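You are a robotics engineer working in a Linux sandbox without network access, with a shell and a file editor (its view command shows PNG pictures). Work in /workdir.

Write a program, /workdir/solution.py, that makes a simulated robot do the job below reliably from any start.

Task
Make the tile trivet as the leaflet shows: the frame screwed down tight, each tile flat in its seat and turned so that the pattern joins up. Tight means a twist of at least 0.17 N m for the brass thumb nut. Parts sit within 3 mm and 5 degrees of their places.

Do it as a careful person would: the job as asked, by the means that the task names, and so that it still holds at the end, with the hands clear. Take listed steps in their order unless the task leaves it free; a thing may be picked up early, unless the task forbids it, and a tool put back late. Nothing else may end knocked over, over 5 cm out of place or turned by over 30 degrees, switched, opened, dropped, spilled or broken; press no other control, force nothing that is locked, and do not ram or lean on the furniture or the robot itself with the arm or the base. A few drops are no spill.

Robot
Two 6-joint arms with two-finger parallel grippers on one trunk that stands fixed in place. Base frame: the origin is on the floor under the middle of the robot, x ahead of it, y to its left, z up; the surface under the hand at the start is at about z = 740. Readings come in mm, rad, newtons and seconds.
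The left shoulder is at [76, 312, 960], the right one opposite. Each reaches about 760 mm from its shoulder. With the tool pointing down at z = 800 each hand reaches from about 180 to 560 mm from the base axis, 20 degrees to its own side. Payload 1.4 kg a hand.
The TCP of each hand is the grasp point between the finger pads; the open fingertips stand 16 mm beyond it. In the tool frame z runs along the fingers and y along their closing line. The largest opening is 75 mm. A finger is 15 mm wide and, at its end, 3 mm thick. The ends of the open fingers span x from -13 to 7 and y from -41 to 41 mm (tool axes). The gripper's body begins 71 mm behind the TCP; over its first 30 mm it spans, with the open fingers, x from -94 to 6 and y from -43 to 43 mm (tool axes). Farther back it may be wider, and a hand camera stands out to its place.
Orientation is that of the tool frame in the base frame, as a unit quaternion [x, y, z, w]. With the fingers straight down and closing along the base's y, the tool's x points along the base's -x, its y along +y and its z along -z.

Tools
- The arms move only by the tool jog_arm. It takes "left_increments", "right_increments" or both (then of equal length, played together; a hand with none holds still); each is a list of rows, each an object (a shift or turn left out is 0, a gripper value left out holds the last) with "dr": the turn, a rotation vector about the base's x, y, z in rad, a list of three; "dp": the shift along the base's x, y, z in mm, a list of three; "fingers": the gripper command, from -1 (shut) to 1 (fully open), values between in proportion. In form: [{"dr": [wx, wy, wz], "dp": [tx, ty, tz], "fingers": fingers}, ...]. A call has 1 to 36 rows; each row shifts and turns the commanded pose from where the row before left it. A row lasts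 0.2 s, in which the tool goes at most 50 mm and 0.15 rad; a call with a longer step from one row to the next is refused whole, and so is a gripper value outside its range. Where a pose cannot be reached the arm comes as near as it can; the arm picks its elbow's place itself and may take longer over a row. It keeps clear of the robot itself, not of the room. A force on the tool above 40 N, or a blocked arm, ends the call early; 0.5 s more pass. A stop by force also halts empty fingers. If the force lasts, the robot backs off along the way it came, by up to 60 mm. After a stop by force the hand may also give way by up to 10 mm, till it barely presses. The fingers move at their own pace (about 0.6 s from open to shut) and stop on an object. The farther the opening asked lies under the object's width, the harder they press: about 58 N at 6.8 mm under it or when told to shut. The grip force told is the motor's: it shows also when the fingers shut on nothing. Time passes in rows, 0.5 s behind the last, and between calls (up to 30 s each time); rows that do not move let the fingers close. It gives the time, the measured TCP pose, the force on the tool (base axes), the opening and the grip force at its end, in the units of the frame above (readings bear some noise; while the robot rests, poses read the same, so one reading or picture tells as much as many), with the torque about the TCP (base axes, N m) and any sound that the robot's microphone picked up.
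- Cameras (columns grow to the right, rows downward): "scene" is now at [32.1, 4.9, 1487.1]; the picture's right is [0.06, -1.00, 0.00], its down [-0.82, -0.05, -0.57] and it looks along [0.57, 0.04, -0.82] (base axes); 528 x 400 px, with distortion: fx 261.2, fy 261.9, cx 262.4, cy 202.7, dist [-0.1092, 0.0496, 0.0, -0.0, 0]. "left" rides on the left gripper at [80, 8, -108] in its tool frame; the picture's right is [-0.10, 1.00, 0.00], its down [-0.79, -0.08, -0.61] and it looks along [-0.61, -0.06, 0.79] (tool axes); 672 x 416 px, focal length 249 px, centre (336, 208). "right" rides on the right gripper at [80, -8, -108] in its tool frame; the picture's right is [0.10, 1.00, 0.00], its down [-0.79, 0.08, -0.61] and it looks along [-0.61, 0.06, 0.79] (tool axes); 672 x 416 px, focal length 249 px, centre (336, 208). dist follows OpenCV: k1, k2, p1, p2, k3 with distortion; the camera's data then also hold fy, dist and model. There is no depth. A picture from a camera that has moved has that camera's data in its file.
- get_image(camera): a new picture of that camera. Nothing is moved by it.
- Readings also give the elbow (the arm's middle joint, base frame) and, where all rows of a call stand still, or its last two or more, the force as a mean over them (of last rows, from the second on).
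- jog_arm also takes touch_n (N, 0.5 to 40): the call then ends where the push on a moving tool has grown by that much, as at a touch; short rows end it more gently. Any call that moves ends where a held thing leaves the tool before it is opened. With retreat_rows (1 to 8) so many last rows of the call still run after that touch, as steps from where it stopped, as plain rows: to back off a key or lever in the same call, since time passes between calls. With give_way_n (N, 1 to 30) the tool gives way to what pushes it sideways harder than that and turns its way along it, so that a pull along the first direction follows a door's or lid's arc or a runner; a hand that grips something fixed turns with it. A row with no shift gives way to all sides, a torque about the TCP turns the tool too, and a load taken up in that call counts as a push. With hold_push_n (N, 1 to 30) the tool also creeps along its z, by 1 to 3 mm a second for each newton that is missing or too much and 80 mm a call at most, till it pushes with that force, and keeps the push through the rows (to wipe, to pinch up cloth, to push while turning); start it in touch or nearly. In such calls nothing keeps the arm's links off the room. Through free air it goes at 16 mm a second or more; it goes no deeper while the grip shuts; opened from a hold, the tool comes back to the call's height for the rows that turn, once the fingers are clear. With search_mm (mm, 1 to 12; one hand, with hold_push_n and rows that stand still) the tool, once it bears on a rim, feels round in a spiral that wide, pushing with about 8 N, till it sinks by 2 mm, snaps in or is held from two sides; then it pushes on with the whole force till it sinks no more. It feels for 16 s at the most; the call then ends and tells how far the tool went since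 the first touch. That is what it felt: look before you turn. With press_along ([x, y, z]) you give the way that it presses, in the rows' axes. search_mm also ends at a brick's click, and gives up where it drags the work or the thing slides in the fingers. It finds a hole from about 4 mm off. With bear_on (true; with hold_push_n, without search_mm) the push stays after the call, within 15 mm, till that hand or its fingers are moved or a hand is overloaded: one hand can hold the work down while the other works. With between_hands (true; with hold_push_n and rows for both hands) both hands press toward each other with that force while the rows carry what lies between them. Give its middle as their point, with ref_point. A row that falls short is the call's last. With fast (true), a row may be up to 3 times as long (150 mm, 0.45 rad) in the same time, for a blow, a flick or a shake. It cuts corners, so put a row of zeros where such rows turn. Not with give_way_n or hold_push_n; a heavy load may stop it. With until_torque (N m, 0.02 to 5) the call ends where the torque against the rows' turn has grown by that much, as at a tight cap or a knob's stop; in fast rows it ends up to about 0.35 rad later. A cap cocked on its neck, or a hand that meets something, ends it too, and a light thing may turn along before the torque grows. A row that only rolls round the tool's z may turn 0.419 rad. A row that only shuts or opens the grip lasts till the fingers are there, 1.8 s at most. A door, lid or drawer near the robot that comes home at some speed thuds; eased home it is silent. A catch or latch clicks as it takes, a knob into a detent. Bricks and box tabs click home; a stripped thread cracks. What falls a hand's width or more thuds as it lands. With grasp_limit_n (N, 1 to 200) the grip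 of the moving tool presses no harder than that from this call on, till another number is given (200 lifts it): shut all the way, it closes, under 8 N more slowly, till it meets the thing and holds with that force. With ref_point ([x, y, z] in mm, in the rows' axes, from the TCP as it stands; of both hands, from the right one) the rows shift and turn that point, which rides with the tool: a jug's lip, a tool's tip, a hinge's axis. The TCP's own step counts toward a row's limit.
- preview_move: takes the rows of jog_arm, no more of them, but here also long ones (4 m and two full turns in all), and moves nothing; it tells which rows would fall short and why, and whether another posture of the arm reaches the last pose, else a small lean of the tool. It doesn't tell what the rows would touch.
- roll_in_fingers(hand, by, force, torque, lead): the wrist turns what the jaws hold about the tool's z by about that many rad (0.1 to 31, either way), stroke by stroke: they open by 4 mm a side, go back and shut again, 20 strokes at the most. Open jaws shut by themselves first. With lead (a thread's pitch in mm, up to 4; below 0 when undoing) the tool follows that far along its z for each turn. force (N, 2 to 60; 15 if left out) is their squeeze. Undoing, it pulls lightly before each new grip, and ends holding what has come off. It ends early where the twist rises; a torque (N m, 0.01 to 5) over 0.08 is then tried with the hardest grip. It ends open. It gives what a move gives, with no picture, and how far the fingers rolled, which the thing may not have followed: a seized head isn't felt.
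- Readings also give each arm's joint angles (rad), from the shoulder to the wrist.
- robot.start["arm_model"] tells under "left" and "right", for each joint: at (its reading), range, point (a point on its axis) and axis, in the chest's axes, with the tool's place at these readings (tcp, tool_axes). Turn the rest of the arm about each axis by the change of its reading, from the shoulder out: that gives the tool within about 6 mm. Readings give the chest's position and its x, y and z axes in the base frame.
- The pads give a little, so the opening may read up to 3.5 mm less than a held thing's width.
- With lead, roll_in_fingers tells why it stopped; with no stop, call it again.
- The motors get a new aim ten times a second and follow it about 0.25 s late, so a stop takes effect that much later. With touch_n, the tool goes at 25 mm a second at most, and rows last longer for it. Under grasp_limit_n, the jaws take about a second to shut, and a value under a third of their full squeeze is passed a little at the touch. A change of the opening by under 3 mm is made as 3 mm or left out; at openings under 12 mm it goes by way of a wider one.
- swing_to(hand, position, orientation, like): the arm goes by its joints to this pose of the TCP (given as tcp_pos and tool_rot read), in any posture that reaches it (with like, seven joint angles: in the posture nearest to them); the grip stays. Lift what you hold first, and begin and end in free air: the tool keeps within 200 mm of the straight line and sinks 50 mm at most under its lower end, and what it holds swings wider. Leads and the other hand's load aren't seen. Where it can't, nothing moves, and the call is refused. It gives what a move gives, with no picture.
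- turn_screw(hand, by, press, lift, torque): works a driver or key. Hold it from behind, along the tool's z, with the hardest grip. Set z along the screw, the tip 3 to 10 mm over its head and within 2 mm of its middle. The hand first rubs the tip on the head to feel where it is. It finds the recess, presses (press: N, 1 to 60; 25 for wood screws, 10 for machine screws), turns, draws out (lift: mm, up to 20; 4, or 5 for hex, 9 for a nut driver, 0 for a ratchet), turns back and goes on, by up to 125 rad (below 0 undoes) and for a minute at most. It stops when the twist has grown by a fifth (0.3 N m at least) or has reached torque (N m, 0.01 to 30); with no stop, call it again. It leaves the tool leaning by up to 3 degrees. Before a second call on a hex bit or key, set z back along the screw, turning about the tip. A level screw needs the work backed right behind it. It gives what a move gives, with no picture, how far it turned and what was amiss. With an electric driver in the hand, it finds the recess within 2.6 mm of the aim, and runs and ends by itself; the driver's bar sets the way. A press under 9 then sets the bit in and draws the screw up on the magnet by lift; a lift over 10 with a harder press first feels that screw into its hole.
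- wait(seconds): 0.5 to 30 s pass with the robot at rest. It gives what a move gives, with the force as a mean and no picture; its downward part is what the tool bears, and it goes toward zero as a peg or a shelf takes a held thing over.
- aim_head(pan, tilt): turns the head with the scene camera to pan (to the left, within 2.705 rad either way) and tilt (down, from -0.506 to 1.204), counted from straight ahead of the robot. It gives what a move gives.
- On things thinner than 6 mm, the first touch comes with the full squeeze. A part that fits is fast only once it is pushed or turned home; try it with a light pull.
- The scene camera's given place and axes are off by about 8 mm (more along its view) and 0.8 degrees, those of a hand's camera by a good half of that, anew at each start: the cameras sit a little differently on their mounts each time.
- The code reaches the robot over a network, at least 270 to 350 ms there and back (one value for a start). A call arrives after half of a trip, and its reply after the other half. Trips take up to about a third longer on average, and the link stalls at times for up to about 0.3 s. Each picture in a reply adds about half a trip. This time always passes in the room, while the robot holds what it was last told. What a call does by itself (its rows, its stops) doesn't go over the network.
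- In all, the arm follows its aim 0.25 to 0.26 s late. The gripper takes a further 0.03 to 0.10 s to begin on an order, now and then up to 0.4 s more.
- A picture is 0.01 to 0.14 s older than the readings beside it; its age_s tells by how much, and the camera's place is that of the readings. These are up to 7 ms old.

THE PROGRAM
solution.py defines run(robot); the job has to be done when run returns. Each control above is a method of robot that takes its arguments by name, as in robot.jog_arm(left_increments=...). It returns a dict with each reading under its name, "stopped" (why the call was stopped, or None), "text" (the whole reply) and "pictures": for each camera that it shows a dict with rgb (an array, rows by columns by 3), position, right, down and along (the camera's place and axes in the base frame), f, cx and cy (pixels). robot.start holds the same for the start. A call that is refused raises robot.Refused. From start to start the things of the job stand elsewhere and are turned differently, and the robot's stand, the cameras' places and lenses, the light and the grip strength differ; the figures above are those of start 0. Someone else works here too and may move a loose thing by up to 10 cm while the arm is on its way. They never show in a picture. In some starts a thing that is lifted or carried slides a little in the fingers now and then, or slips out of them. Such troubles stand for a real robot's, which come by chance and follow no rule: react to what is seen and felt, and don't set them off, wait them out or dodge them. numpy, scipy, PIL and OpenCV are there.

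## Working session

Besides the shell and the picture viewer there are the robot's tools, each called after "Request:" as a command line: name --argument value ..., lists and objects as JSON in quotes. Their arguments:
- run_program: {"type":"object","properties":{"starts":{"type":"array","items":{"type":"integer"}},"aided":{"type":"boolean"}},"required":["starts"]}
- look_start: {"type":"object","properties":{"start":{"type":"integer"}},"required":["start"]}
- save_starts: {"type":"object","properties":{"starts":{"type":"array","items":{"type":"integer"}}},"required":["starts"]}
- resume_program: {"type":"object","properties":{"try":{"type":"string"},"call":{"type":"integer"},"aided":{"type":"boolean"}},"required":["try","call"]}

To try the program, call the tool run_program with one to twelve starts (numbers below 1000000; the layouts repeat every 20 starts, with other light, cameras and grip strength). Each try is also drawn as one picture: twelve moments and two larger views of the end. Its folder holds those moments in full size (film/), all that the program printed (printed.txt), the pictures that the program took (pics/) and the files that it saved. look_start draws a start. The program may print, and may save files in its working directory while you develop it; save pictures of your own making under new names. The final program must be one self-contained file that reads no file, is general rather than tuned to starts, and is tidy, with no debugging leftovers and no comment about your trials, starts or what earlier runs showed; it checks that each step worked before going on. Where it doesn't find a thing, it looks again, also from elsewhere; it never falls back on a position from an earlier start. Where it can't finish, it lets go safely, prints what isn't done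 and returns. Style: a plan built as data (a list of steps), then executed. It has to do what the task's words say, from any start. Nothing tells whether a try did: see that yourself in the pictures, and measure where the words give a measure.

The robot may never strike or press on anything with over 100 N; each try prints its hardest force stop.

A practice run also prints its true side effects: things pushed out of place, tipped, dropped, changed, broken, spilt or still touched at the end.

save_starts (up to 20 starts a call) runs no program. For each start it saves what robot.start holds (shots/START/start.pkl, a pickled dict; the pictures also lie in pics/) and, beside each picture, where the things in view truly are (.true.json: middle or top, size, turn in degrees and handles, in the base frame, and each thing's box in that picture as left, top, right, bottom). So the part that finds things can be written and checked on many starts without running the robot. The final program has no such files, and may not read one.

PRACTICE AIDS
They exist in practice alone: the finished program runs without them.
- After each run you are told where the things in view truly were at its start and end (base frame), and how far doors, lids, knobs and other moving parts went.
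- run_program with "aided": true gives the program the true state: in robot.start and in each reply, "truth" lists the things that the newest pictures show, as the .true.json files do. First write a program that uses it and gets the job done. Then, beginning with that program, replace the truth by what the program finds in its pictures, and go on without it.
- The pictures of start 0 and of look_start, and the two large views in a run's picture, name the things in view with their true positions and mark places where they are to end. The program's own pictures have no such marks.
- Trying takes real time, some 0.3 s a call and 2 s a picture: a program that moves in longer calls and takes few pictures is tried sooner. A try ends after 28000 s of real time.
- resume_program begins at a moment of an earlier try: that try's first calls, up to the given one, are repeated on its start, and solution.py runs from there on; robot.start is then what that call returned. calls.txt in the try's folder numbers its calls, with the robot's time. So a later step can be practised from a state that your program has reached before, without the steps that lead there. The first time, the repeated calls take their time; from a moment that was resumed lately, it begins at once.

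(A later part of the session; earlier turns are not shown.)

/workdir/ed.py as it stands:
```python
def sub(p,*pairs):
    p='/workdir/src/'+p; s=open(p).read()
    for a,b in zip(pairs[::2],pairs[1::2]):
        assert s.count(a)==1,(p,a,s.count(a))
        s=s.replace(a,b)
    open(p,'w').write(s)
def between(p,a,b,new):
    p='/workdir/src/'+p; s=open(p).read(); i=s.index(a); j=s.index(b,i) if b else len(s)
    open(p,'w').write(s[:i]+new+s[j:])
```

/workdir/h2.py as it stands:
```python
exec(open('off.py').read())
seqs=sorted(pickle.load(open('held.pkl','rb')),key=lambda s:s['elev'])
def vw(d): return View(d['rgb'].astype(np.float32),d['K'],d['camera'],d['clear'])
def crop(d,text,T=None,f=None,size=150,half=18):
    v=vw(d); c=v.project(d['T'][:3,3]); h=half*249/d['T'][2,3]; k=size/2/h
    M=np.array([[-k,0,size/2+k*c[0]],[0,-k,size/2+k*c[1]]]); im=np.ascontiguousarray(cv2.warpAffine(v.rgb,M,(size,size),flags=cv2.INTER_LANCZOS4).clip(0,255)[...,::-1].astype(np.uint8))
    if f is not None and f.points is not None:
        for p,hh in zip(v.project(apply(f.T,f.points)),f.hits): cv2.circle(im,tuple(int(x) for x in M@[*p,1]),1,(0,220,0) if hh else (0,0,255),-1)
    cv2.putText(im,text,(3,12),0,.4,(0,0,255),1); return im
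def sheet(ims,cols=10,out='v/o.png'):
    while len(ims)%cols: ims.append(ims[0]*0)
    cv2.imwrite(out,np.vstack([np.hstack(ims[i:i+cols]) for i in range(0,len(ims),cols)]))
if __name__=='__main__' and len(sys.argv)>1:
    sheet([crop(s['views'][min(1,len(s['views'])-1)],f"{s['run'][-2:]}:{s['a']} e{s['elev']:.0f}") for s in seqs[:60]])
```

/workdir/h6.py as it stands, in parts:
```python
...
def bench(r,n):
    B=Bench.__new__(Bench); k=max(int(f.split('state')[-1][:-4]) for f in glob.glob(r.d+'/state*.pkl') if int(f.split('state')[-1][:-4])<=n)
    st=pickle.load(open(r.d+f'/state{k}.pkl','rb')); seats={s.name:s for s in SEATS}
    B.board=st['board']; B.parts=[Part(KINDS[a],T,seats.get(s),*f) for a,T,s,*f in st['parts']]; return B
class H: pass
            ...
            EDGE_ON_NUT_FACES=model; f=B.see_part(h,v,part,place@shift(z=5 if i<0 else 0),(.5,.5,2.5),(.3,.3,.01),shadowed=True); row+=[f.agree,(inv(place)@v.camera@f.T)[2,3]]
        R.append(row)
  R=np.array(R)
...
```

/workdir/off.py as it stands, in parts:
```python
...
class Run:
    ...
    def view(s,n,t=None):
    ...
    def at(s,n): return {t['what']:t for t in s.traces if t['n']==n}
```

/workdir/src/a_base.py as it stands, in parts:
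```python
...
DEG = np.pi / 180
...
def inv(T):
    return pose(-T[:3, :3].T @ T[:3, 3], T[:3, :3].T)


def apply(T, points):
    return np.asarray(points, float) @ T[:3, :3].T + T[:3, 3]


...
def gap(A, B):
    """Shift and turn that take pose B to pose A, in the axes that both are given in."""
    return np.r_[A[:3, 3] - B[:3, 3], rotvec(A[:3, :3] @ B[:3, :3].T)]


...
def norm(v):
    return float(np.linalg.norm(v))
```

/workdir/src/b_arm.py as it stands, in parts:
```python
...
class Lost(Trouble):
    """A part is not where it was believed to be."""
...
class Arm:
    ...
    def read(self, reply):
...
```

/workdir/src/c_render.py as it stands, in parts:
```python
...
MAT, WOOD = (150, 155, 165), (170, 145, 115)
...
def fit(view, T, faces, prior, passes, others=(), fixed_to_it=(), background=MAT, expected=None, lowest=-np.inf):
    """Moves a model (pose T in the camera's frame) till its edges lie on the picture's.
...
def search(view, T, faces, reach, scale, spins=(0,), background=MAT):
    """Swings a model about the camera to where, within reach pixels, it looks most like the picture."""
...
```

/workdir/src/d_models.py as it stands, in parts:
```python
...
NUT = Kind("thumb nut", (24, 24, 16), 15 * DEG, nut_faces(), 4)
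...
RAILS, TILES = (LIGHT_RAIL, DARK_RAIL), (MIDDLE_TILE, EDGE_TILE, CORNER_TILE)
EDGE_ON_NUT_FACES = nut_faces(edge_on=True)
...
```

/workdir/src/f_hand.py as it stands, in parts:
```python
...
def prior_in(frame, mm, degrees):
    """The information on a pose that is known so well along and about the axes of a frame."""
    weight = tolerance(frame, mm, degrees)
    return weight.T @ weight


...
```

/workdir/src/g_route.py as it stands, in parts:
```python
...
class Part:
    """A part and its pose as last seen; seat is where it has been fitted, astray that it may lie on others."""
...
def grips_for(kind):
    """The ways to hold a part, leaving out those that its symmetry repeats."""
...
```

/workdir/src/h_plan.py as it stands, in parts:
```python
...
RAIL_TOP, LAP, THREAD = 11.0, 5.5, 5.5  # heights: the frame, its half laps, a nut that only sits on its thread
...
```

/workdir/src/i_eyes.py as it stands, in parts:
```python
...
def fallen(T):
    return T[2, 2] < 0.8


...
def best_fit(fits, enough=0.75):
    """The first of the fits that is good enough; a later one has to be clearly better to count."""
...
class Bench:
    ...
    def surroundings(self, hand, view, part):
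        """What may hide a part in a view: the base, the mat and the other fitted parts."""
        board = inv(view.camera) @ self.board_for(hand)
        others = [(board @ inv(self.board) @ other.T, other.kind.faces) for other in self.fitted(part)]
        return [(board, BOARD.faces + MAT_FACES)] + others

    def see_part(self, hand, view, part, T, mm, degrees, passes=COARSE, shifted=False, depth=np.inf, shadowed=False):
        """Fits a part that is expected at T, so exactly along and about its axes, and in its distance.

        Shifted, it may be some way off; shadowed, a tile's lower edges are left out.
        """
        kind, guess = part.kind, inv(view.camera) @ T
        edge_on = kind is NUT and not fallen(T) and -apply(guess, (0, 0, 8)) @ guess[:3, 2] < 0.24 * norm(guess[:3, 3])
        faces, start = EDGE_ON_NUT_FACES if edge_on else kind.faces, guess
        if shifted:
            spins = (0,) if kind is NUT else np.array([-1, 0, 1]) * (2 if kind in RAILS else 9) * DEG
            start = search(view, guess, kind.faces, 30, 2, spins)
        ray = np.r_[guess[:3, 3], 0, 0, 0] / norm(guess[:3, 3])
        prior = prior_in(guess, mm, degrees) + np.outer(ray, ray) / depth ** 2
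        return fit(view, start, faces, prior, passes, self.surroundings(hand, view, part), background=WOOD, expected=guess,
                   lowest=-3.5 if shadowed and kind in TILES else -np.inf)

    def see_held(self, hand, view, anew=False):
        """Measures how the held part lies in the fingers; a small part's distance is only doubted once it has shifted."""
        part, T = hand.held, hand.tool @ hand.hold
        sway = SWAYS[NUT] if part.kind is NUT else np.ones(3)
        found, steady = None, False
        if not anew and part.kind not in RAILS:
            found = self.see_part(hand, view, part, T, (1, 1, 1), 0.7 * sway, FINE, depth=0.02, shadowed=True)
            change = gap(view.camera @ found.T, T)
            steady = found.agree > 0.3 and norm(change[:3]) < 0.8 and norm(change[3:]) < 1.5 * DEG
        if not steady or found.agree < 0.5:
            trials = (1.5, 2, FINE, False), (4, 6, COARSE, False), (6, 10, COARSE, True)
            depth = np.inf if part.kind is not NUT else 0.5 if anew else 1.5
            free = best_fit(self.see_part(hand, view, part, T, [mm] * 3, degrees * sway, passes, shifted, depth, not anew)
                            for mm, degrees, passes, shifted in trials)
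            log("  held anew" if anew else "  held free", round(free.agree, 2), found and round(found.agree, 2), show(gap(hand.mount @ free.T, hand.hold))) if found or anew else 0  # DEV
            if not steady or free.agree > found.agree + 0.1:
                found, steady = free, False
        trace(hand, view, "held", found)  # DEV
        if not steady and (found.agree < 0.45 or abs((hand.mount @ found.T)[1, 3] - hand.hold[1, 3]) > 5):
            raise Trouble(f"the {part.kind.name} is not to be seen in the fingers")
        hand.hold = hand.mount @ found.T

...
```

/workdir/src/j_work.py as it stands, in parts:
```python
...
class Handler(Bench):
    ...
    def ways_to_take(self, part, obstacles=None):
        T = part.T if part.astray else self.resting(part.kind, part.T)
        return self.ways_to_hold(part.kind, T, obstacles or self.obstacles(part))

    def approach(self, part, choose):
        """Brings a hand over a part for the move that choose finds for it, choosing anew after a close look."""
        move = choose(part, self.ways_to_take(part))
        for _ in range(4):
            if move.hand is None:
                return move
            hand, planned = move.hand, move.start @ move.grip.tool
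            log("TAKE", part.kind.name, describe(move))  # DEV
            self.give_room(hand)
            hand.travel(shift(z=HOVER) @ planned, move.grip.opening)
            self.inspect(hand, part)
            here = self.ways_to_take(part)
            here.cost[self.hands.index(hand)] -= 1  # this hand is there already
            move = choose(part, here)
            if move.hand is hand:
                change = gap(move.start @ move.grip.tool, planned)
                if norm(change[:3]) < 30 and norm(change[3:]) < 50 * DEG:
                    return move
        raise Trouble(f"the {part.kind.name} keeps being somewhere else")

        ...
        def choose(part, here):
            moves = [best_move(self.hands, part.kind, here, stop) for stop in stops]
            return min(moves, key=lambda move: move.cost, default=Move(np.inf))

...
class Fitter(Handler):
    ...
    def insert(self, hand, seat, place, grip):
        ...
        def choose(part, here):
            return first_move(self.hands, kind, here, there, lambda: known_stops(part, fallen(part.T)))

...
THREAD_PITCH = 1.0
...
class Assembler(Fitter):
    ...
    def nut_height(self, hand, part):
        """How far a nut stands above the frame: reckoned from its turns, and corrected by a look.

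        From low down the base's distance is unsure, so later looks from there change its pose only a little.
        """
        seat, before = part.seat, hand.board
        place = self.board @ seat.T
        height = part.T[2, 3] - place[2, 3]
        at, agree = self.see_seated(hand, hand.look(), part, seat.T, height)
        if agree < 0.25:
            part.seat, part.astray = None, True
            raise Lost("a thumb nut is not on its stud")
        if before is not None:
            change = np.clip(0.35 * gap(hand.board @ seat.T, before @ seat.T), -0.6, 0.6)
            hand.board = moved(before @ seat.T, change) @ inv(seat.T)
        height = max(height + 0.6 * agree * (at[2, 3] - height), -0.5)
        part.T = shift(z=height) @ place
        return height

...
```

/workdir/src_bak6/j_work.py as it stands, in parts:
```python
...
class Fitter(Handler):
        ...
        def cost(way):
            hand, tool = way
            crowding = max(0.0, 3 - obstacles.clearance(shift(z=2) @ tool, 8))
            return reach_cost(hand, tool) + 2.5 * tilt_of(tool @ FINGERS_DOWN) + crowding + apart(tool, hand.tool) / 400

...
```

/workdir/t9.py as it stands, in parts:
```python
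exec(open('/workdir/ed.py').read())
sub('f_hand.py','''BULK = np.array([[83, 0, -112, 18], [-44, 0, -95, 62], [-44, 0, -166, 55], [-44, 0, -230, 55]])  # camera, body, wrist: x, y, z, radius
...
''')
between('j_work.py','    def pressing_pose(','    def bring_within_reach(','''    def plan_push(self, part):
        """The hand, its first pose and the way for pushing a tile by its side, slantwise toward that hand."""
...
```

```bash
cd /workdir && sed -i 's/^        R.append(row)$/        R.append(row); T=inv(v.camera)@place; e=np.arcsin(-apply(T,(0,0,8+5*(i<0)))@T[:3,2]\/norm(T[:3,3]))\/DEG; row.append(e)\n        if min(row[1],row[3])<.62 or abs(row[4]-5*(i<0))>1.7: print(d[-7:],n,np.round(row,2).tolist())/' h6.py && export OMP_NUM_THREADS=1 && python3 h6.py seated
```

```text
start80 543 [0.0, 0.89, -0.92, 0.62, 3.17, 12.24]
start82 408 [0.0, 0.91, -0.35, 0.53, 3.56, 12.3]
start83 505 [0.0, 0.58, -4.48, 0.96, -0.95, 11.26]
start83 739 [2.0, 0.54, -1.31, 0.66, -1.92, 5.88]
start85 745 [2.0, 0.57, -2.9, 0.64, -1.67, 3.99]
start89 574 [-1.0, 0.67, 4.98, 0.62, 3.98, 5.31]
start93 408 [0.0, 0.93, -0.3, 0.53, 3.52, 12.62]
start95 504 [0.0, 0.94, -0.5, 0.56, 3.39, 11.54]
start95 361 [-1.0, 0.48, 3.01, 0.89, 5.09, 6.97]
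start98 655 [1.0, 0.59, 1.75, 0.87, -1.29, 9.13]
start98 661 [2.0, 0.58, 1.8, 0.84, -1.54, 9.11]
start72 804 [1.0, 0.49, -1.56, 0.64, -1.84, 7.32]
start72 810 [2.0, 0.26, -1.84, 0.44, -2.13, 7.39]
start72 847 [0.0, 0.58, -0.09, 0.35, 2.76, 8.53]
start72 855 [1.0, 0.53, -0.75, 0.61, -0.96, 10.11]
start72 862 [2.0, 0.42, -0.5, 0.28, -1.5, 8.18]
start72 840 [-1.0, 0.43, 0.33, 0.3, 2.58, 5.81]
start72 847 [-1.0, 0.37, 0.22, 0.33, 2.47, 6.51]
start72 855 [-1.0, 0.52, -0.72, 0.43, 2.88, 8.12]
81 [0.8 5.1 0.9 5.  7.4] [0.1 1.1 0.1 0.6 1.9] [ 0.4 -0.7  0.3  2.5  3.8] [ 1.   6.   1.   5.8 14.4]
81 [ 0.8 -1.1  0.8 -0.6  8.2] [0.1 1.1 0.2 1.1 2.3] [ 0.3 -4.5  0.3 -2.1  2.8] [ 1.   1.8  1.   3.6 15.3]
```

```bash
cd /workdir && cat > /tmp/e.py <<'EOF'
exec(open('/workdir/ed.py').read())
between('i_eyes.py','''        edge_on = kind is NUT and''','''    def see_held(''','''        start, models = guess, [kind.faces]
        if kind is NUT and not fallen(T) and -apply(guess, (0, 0, 8)) @ guess[:3, 2] < 0.24 * norm(guess[:3, 3]):
            models.insert(0, EDGE_ON_NUT_FACES)
        if shifted:
            spins = (0,) if kind is NUT else np.array([-1, 0, 1]) * (2 if kind in RAILS else 9) * DEG
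            start = search(view, guess, kind.faces, 30, 2, spins)
        ray = np.r_[guess[:3, 3], 0, 0, 0] / norm(guess[:3, 3])
        prior = prior_in(guess, mm, degrees) + np.outer(ray, ray) / depth ** 2
        around, lowest = self.surroundings(hand, view, part), -3.5 if shadowed and kind in TILES else -np.inf
        return best_fit(fit(view, start, faces, prior, passes, around, background=WOOD, expected=guess, lowest=lowest) for faces in models)

''')
sub('j_work.py','''        if agree < 0.25:
            part.seat, part.astray = None, True
            raise Lost("a thumb nut is not on its stud")
        if before is not None:
            change = np.clip(0.35 * gap(hand.board @ seat.T, before @ seat.T), -0.6, 0.6)
''','''        if agree < 0.25 and height > THREAD - 1.5 * THREAD_PITCH:  # farther down, the thread holds it
            part.seat, part.astray = None, True
            raise Lost("a thumb nut is not on its stud")
        if before is not None:
            change = np.clip(0.35 * gap(hand.board @ seat.T, before @ seat.T), -0.6, 0.6) * (agree > 0.5)
''','''        move = choose(part, self.ways_to_take(part))
        for _ in range(4):
''','''        move, worst = choose(part, self.ways_to_take(part)), np.zeros((len(self.hands), len(grips_for(part.kind))))
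        for _ in range(4):
''','''            here = self.ways_to_take(part)
            here.cost[self.hands.index(hand)] -= 1  # this hand is there already
''','''            here, index = self.ways_to_take(part), self.hands.index(hand)
            worst[index] = np.maximum(worst[index], here.cost[index])  # what a hand's own look has found awkward stays so
            here.cost = np.maximum(here.cost, worst)
            here.cost[index] -= 1  # this hand is there already
''')
EOF
python3 /tmp/e.py; sed -n '/def see_part/,/def level_under/p' src/i_eyes.py; export OMP_NUM_THREADS=1 OPENBLAS_NUM_THREADS=1; (timeout 560 python3 h6.py held > o1.txt 2>&1 & timeout 560 python3 h6.py seated > o2.txt 2>&1; wait); cat o1.txt o2.txt
```

```text
    def see_part(self, hand, view, part, T, mm, degrees, passes=COARSE, shifted=False, depth=np.inf, shadowed=False):
        """Fits a part that is expected at T, so exactly along and about its axes, and in its distance.

        Shifted, it may be some way off; shadowed, a tile's lower edges are left out.
        """
        kind, guess = part.kind, inv(view.camera) @ T
        start, models = guess, [kind.faces]
        if kind is NUT and not fallen(T) and -apply(guess, (0, 0, 8)) @ guess[:3, 2] < 0.24 * norm(guess[:3, 3]):
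            models.insert(0, EDGE_ON_NUT_FACES)
        if shifted:
            spins = (0,) if kind is NUT else np.array([-1, 0, 1]) * (2 if kind in RAILS else 9) * DEG
            start = search(view, guess, kind.faces, 30, 2, spins)
        ray = np.r_[guess[:3, 3], 0, 0, 0] / norm(guess[:3, 3])
        prior = prior_in(guess, mm, degrees) + np.outer(ray, ray) / depth ** 2
        around, lowest = self.surroundings(hand, view, part), -3.5 if shadowed and kind in TILES else -np.inf
        return best_fit(fit(view, start, faces, prior, passes, around, background=WOOD, expected=guess, lowest=lowest) for faces in models)

    def see_held(self, hand, view, anew=False):
        """Measures how the held part lies in the fingers; a small part's distance is only doubted once it has shifted."""
        part, T = hand.held, hand.tool @ hand.hold
        sway = SWAYS[NUT] if part.kind is NUT else np.ones(3)
        found, steady = None, False
        if not anew and part.kind not in RAILS:
            found = self.see_part(hand, view, part, T, (1, 1, 1), 0.7 * sway, FINE, depth=0.02, shadowed=True)
            change = gap(view.camera @ found.T, T)
            steady = found.agree > 0.3 and norm(change[:3]) < 0.8 and norm(change[3:]) < 1.5 * DEG
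        if not steady or found.agree < 0.5:
            trials = (1.5, 2, FINE, False), (4, 6, COARSE, False), (6, 10, COARSE, True)
            depth = np.inf if part.kind is not NUT else 0.5 if anew else 1.5
            free = best_fit(self.see_part(hand, view, part, T, [mm] * 3, degrees * sway, passes, shifted, depth, not anew)
                            for mm, degrees, passes, shifted in trials)
            log("  held anew" if anew else "  held free", round(free.agree, 2), found and round(found.agree, 2), show(gap(hand.mount @ free.T, hand.hold))) if found or anew else 0  # DEV
            if not steady or free.agree > found.agree + 0.1:
                found, steady = free, False
        trace(hand, view, "held", found)  # DEV
        if not steady and (found.agree < 0.45 or abs((hand.mount @ found.T)[1, 3] - hand.hold[1, 3]) > 5):
            raise Trouble(f"the {part.kind.name} is not to be seen in the fingers")
        hand.hold = hand.mount @ found.T

    def level_under(self, points):
034_start95 979 e4 e0 nan ['drift   9.7 y 1.5', 'drift   0.0 y 0.6']
034_start91 814 e5 e0 nan ['drift  12.0 y 1.6', 'drift   0.0 y 0.6']
034_start89 800 e7 e0 3.9 ['drift  -2.7 y 0.4', 'drift  -0.0 y 0.4']
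034_start83 941 e8 e0 2.5 ['drift  -1.8 y 0.7', 'drift   0.0 y 0.6']
034_start94 935 e8 e0 3.9 ['drift  -5.8 y 1.2', 'drift   0.0 y 0.4']
034_start85 933 e8 e0 3.2 ['drift  -6.8 y 1.3', 'drift  -6.6 y 1.4']
033_start72 829 e12 e0 -7.7 ['drift   4.3 y 0.4', 'drift   0.0 y 0.0']
start83 505 [0.0, 0.58, -4.48, 0.96, -0.95, 11.26]
start83 739 [2.0, 0.54, -1.31, 0.66, -1.92, 5.88]
start85 745 [2.0, 0.57, -2.9, 0.64, -1.67, 3.99]
start95 361 [-1.0, 0.48, 3.01, 0.89, 5.09, 6.97]
start98 655 [1.0, 0.59, 1.75, 0.87, -1.29, 9.13]
start98 661 [2.0, 0.58, 1.8, 0.84, -1.54, 9.11]
start72 804 [1.0, 0.49, -1.56, 0.64, -1.84, 7.32]
start72 810 [2.0, 0.26, -1.84, 0.44, -2.13, 7.39]
start72 847 [0.0, 0.58, -0.09, 0.58, -0.09, 8.53]
start72 855 [1.0, 0.53, -0.75, 0.61, -0.96, 10.11]
start72 862 [2.0, 0.42, -0.5, 0.42, -0.5, 8.18]
start72 840 [-1.0, 0.43, 0.33, 0.43, 0.33, 5.81]
start72 847 [-1.0, 0.37, 0.22, 0.37, 0.22, 6.51]
start72 855 [-1.0, 0.52, -0.72, 0.52, -0.72, 8.12]
81 [0.8 5.1 0.9 5.  7.4] [0.1 1.1 0.1 1.  1.9] [ 0.4 -0.7  0.4 -0.7  3.8] [ 1.   6.   1.   5.8 14.4]
81 [ 0.8 -1.1  0.9 -0.8  8.2] [0.1 1.1 0.1 0.5 2.3] [ 0.3 -4.5  0.4 -2.1  2.8] [ 1.   1.8  1.   0.2 15.3]
```

```bash
cd /workdir && cat > h7.py <<'EOF'
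exec(open('h6.py').read().split("if sys.argv[1]")[0])
s=next(s for s in seqs if s['run']==sys.argv[1] and s['a']==int(sys.argv[2])); r=Run(s['run']); B=bench(r,s['a'])
log=lambda *a:print('    ',*a)
h=H(); h.board=None; h.held=Part(NUT,None); h.mount=s['views'][0]['mount']; h.hold=h.mount@s['views'][0]['T']; ims=[]
exec(open('h2.py').read().split("def vw")[1].join(['def vw','']).split("if __name__")[0])
def trace(hand,view,what,f): global F; F=f
for d in s['views'][1:]:
    v=r.view(d['n']); h.tool=v.camera@inv(h.mount); at=r.at(d['n']); h.board=v.camera@at['board']['T'] if 'board' in at else None
    B.see_held(h,v); print(d['n'],round(F.agree,2),h.hold[:3,3]); d=dict(d,T=s['views'][0]['T']); ims.append(crop(d,f"{d['n']} {F.agree:.2f}",f=F))
sheet(ims)
EOF
python3 h7.py 034_start85 933 | awk '/held/{print p; print; getline; print} {p=$0}'
```

```text
980 0.69 [ 2.6 -0.  14.4]
       held free 0.94 0.88 [-0.8 0.7 2.4 | -0.1 -0.1 0.1]
982 0.94 [ 1.8  0.6 16.9]
982 0.94 [ 1.8  0.6 16.9]
       held free 0.88 0.64 [1.3 -0.1 -3.3 | -0.1 -0.1 0.1]
984 0.88 [ 3.2  0.5 13.6]
990 0.93 [ 3.2  0.5 13.6]
       held free 0.8 0.69 [2.7 -0.8 -4.9 | -0.0 -0.1 0.0]
992 0.8 [ 6.  -0.3  8.8]
```

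View /workdir/v/o.png

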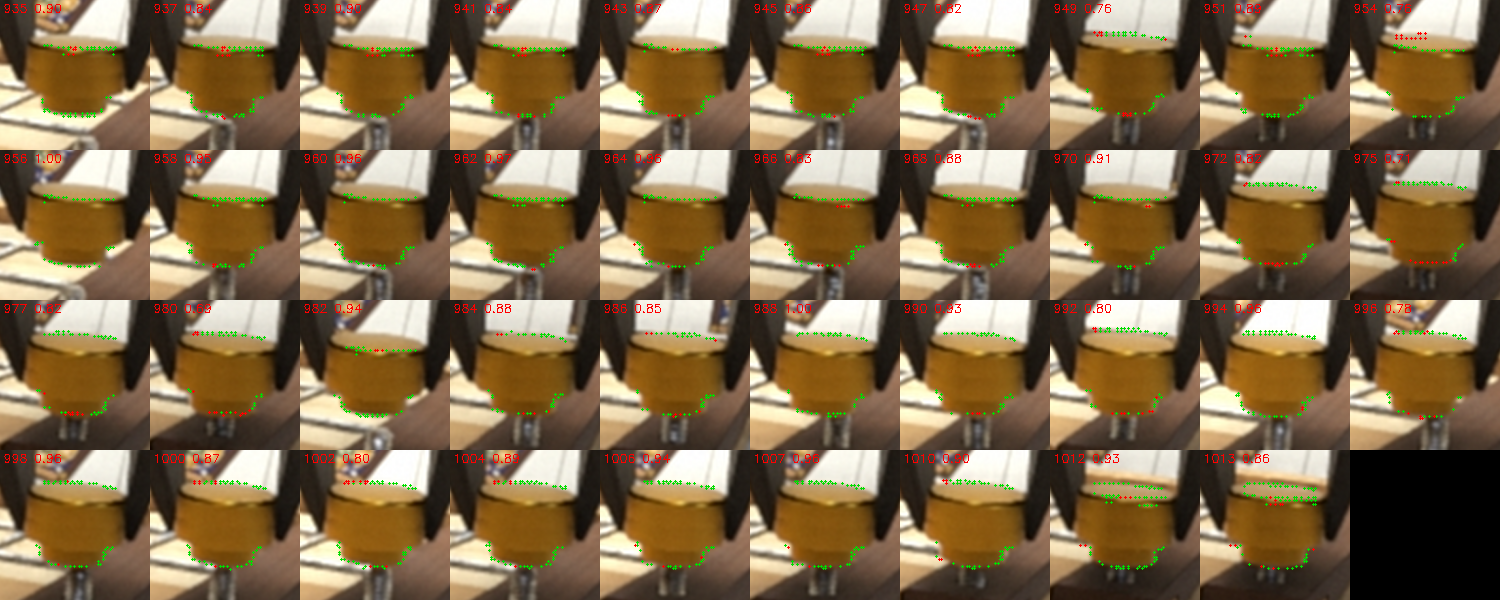

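```bash
cd /workdir; ls; wc -l src/*; diff -r src src_bak9 | head -150
```

```text
build.py
bun.pkl
bun.py
bun2.py
bun3.py
bunlib.py
cal1.pkl
calF.pkl
calib.py
cand.py
cmp.py
devlib.py
e1.py
e2.py
e3.py
e4.py
e5.py
e6.py
e7.py
ed.py
ends.py
ex1.py
ex2.py
ex3.py
ex4.py
ex5.py
exlib.py
h1.py
h2.py
h3.py
h4.py
h5.py
h6.py
h7.py
hdr.py
held.pkl
id.py
ins.py
kfit.py
kin.py
kin0.py
lag.py
mm.py
mock
mock.py
mock1.out
mock11.out
mock12.out
mock16.out
mock18.out
mock2.out
mock6.out
models0.py
mont.py
mv.py
n1.py
n10.py
n10_0.pkl
n10_1.pkl
n11.py
n12.py
n13.py
n14.py
n15.py
n2.py
n3.py
n4.py
n5.py
n5_0.pkl
n5_1.pkl
n6.py
n7.pkl
n7.py
n8.py
n9.py
nutcal.py
nutd.pkl
nuts2.pkl
nutset.pkl
nutset.py
o1.txt
o2.txt
off.py
ov.py
pics
runs
shots
solution.py
src
src_bak5
src_bak6
src_bak7
src_bak8
src_bak9
start0
t.py
t10.py
t11.py
t2.py
t3.py
t4.py
t5.py
t6.py
t7.py
t8.py
t9.py
tb.py
tr.py
twist.py
unused.py
v
walls.py
zoom.py
zz.py
    88 src/a_base.py
   310 src/b_arm.py
   371 src/c_render.py
   124 src/d_models.py
    89 src/e_spot.py
   125 src/f_hand.py
   246 src/g_route.py
    36 src/h_plan.py
   398 src/i_eyes.py
   613 src/j_work.py
    50 src/k_run.py
  2450 total
diff -r src/d_models.py src_bak9/d_models.py
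41,45c41,42
< def nut_faces(edge_on=False):
<     """Seen nearly edge on, a nut's polished top is as pale as the room, with a dark rim."""
<     faces = lathe(0, 0, [(11.75, -3), (11.75, 7.2), (11, 8)], BRASS, 24, side_shade=1, top=WOOD if edge_on else None)
<     for face in faces:
<         face.colour *= 0.7 if edge_on and 0.3 < face.normal[2] < 0.9 else 1
---
> def nut_faces():
>     faces = lathe(0, 0, [(11.75, -3), (11.75, 7.2), (11, 8)], BRASS, 24, side_shade=1)
123d119
< EDGE_ON_NUT_FACES = nut_faces(edge_on=True)
diff -r src/i_eyes.py src_bak9/i_eyes.py
259,261c259
<         start, models = guess, [kind.faces]
<         if kind is NUT and not fallen(T) and -apply(guess, (0, 0, 8)) @ guess[:3, 2] < 0.24 * norm(guess[:3, 3]):
<             models.insert(0, EDGE_ON_NUT_FACES)
---
>         start = guess
267,268c265,266
<         around, lowest = self.surroundings(hand, view, part), -3.5 if shadowed and kind in TILES else -np.inf
<         return best_fit(fit(view, start, faces, prior, passes, around, background=WOOD, expected=guess, lowest=lowest) for faces in models)
---
>         return fit(view, start, kind.faces, prior, passes, self.surroundings(hand, view, part), background=WOOD, expected=guess,
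>                    lowest=-3.5 if shadowed and kind in TILES else -np.inf)
diff -r src/j_work.py src_bak9/j_work.py
58c58
<         move, worst = choose(part, self.ways_to_take(part)), np.zeros((len(self.hands), len(grips_for(part.kind))))
---
>         move = choose(part, self.ways_to_take(part))
67,70c67,68
<             here, index = self.ways_to_take(part), self.hands.index(hand)
<             worst[index] = np.maximum(worst[index], here.cost[index])  # what a hand's own look has found awkward stays so
<             here.cost = np.maximum(here.cost, worst)
<             here.cost[index] -= 1  # this hand is there already
---
>             here = self.ways_to_take(part)
>             here.cost[self.hands.index(hand)] -= 1  # this hand is there already
542c540
<         if agree < 0.25 and height > THREAD - 1.5 * THREAD_PITCH:  # farther down, the thread holds it
---
>         if agree < 0.25:
546c544
<             change = np.clip(0.35 * gap(hand.board @ seat.T, before @ seat.T), -0.6, 0.6) * (agree > 0.5)
---
>             change = np.clip(0.35 * gap(hand.board @ seat.T, before @ seat.T), -0.6, 0.6)
```

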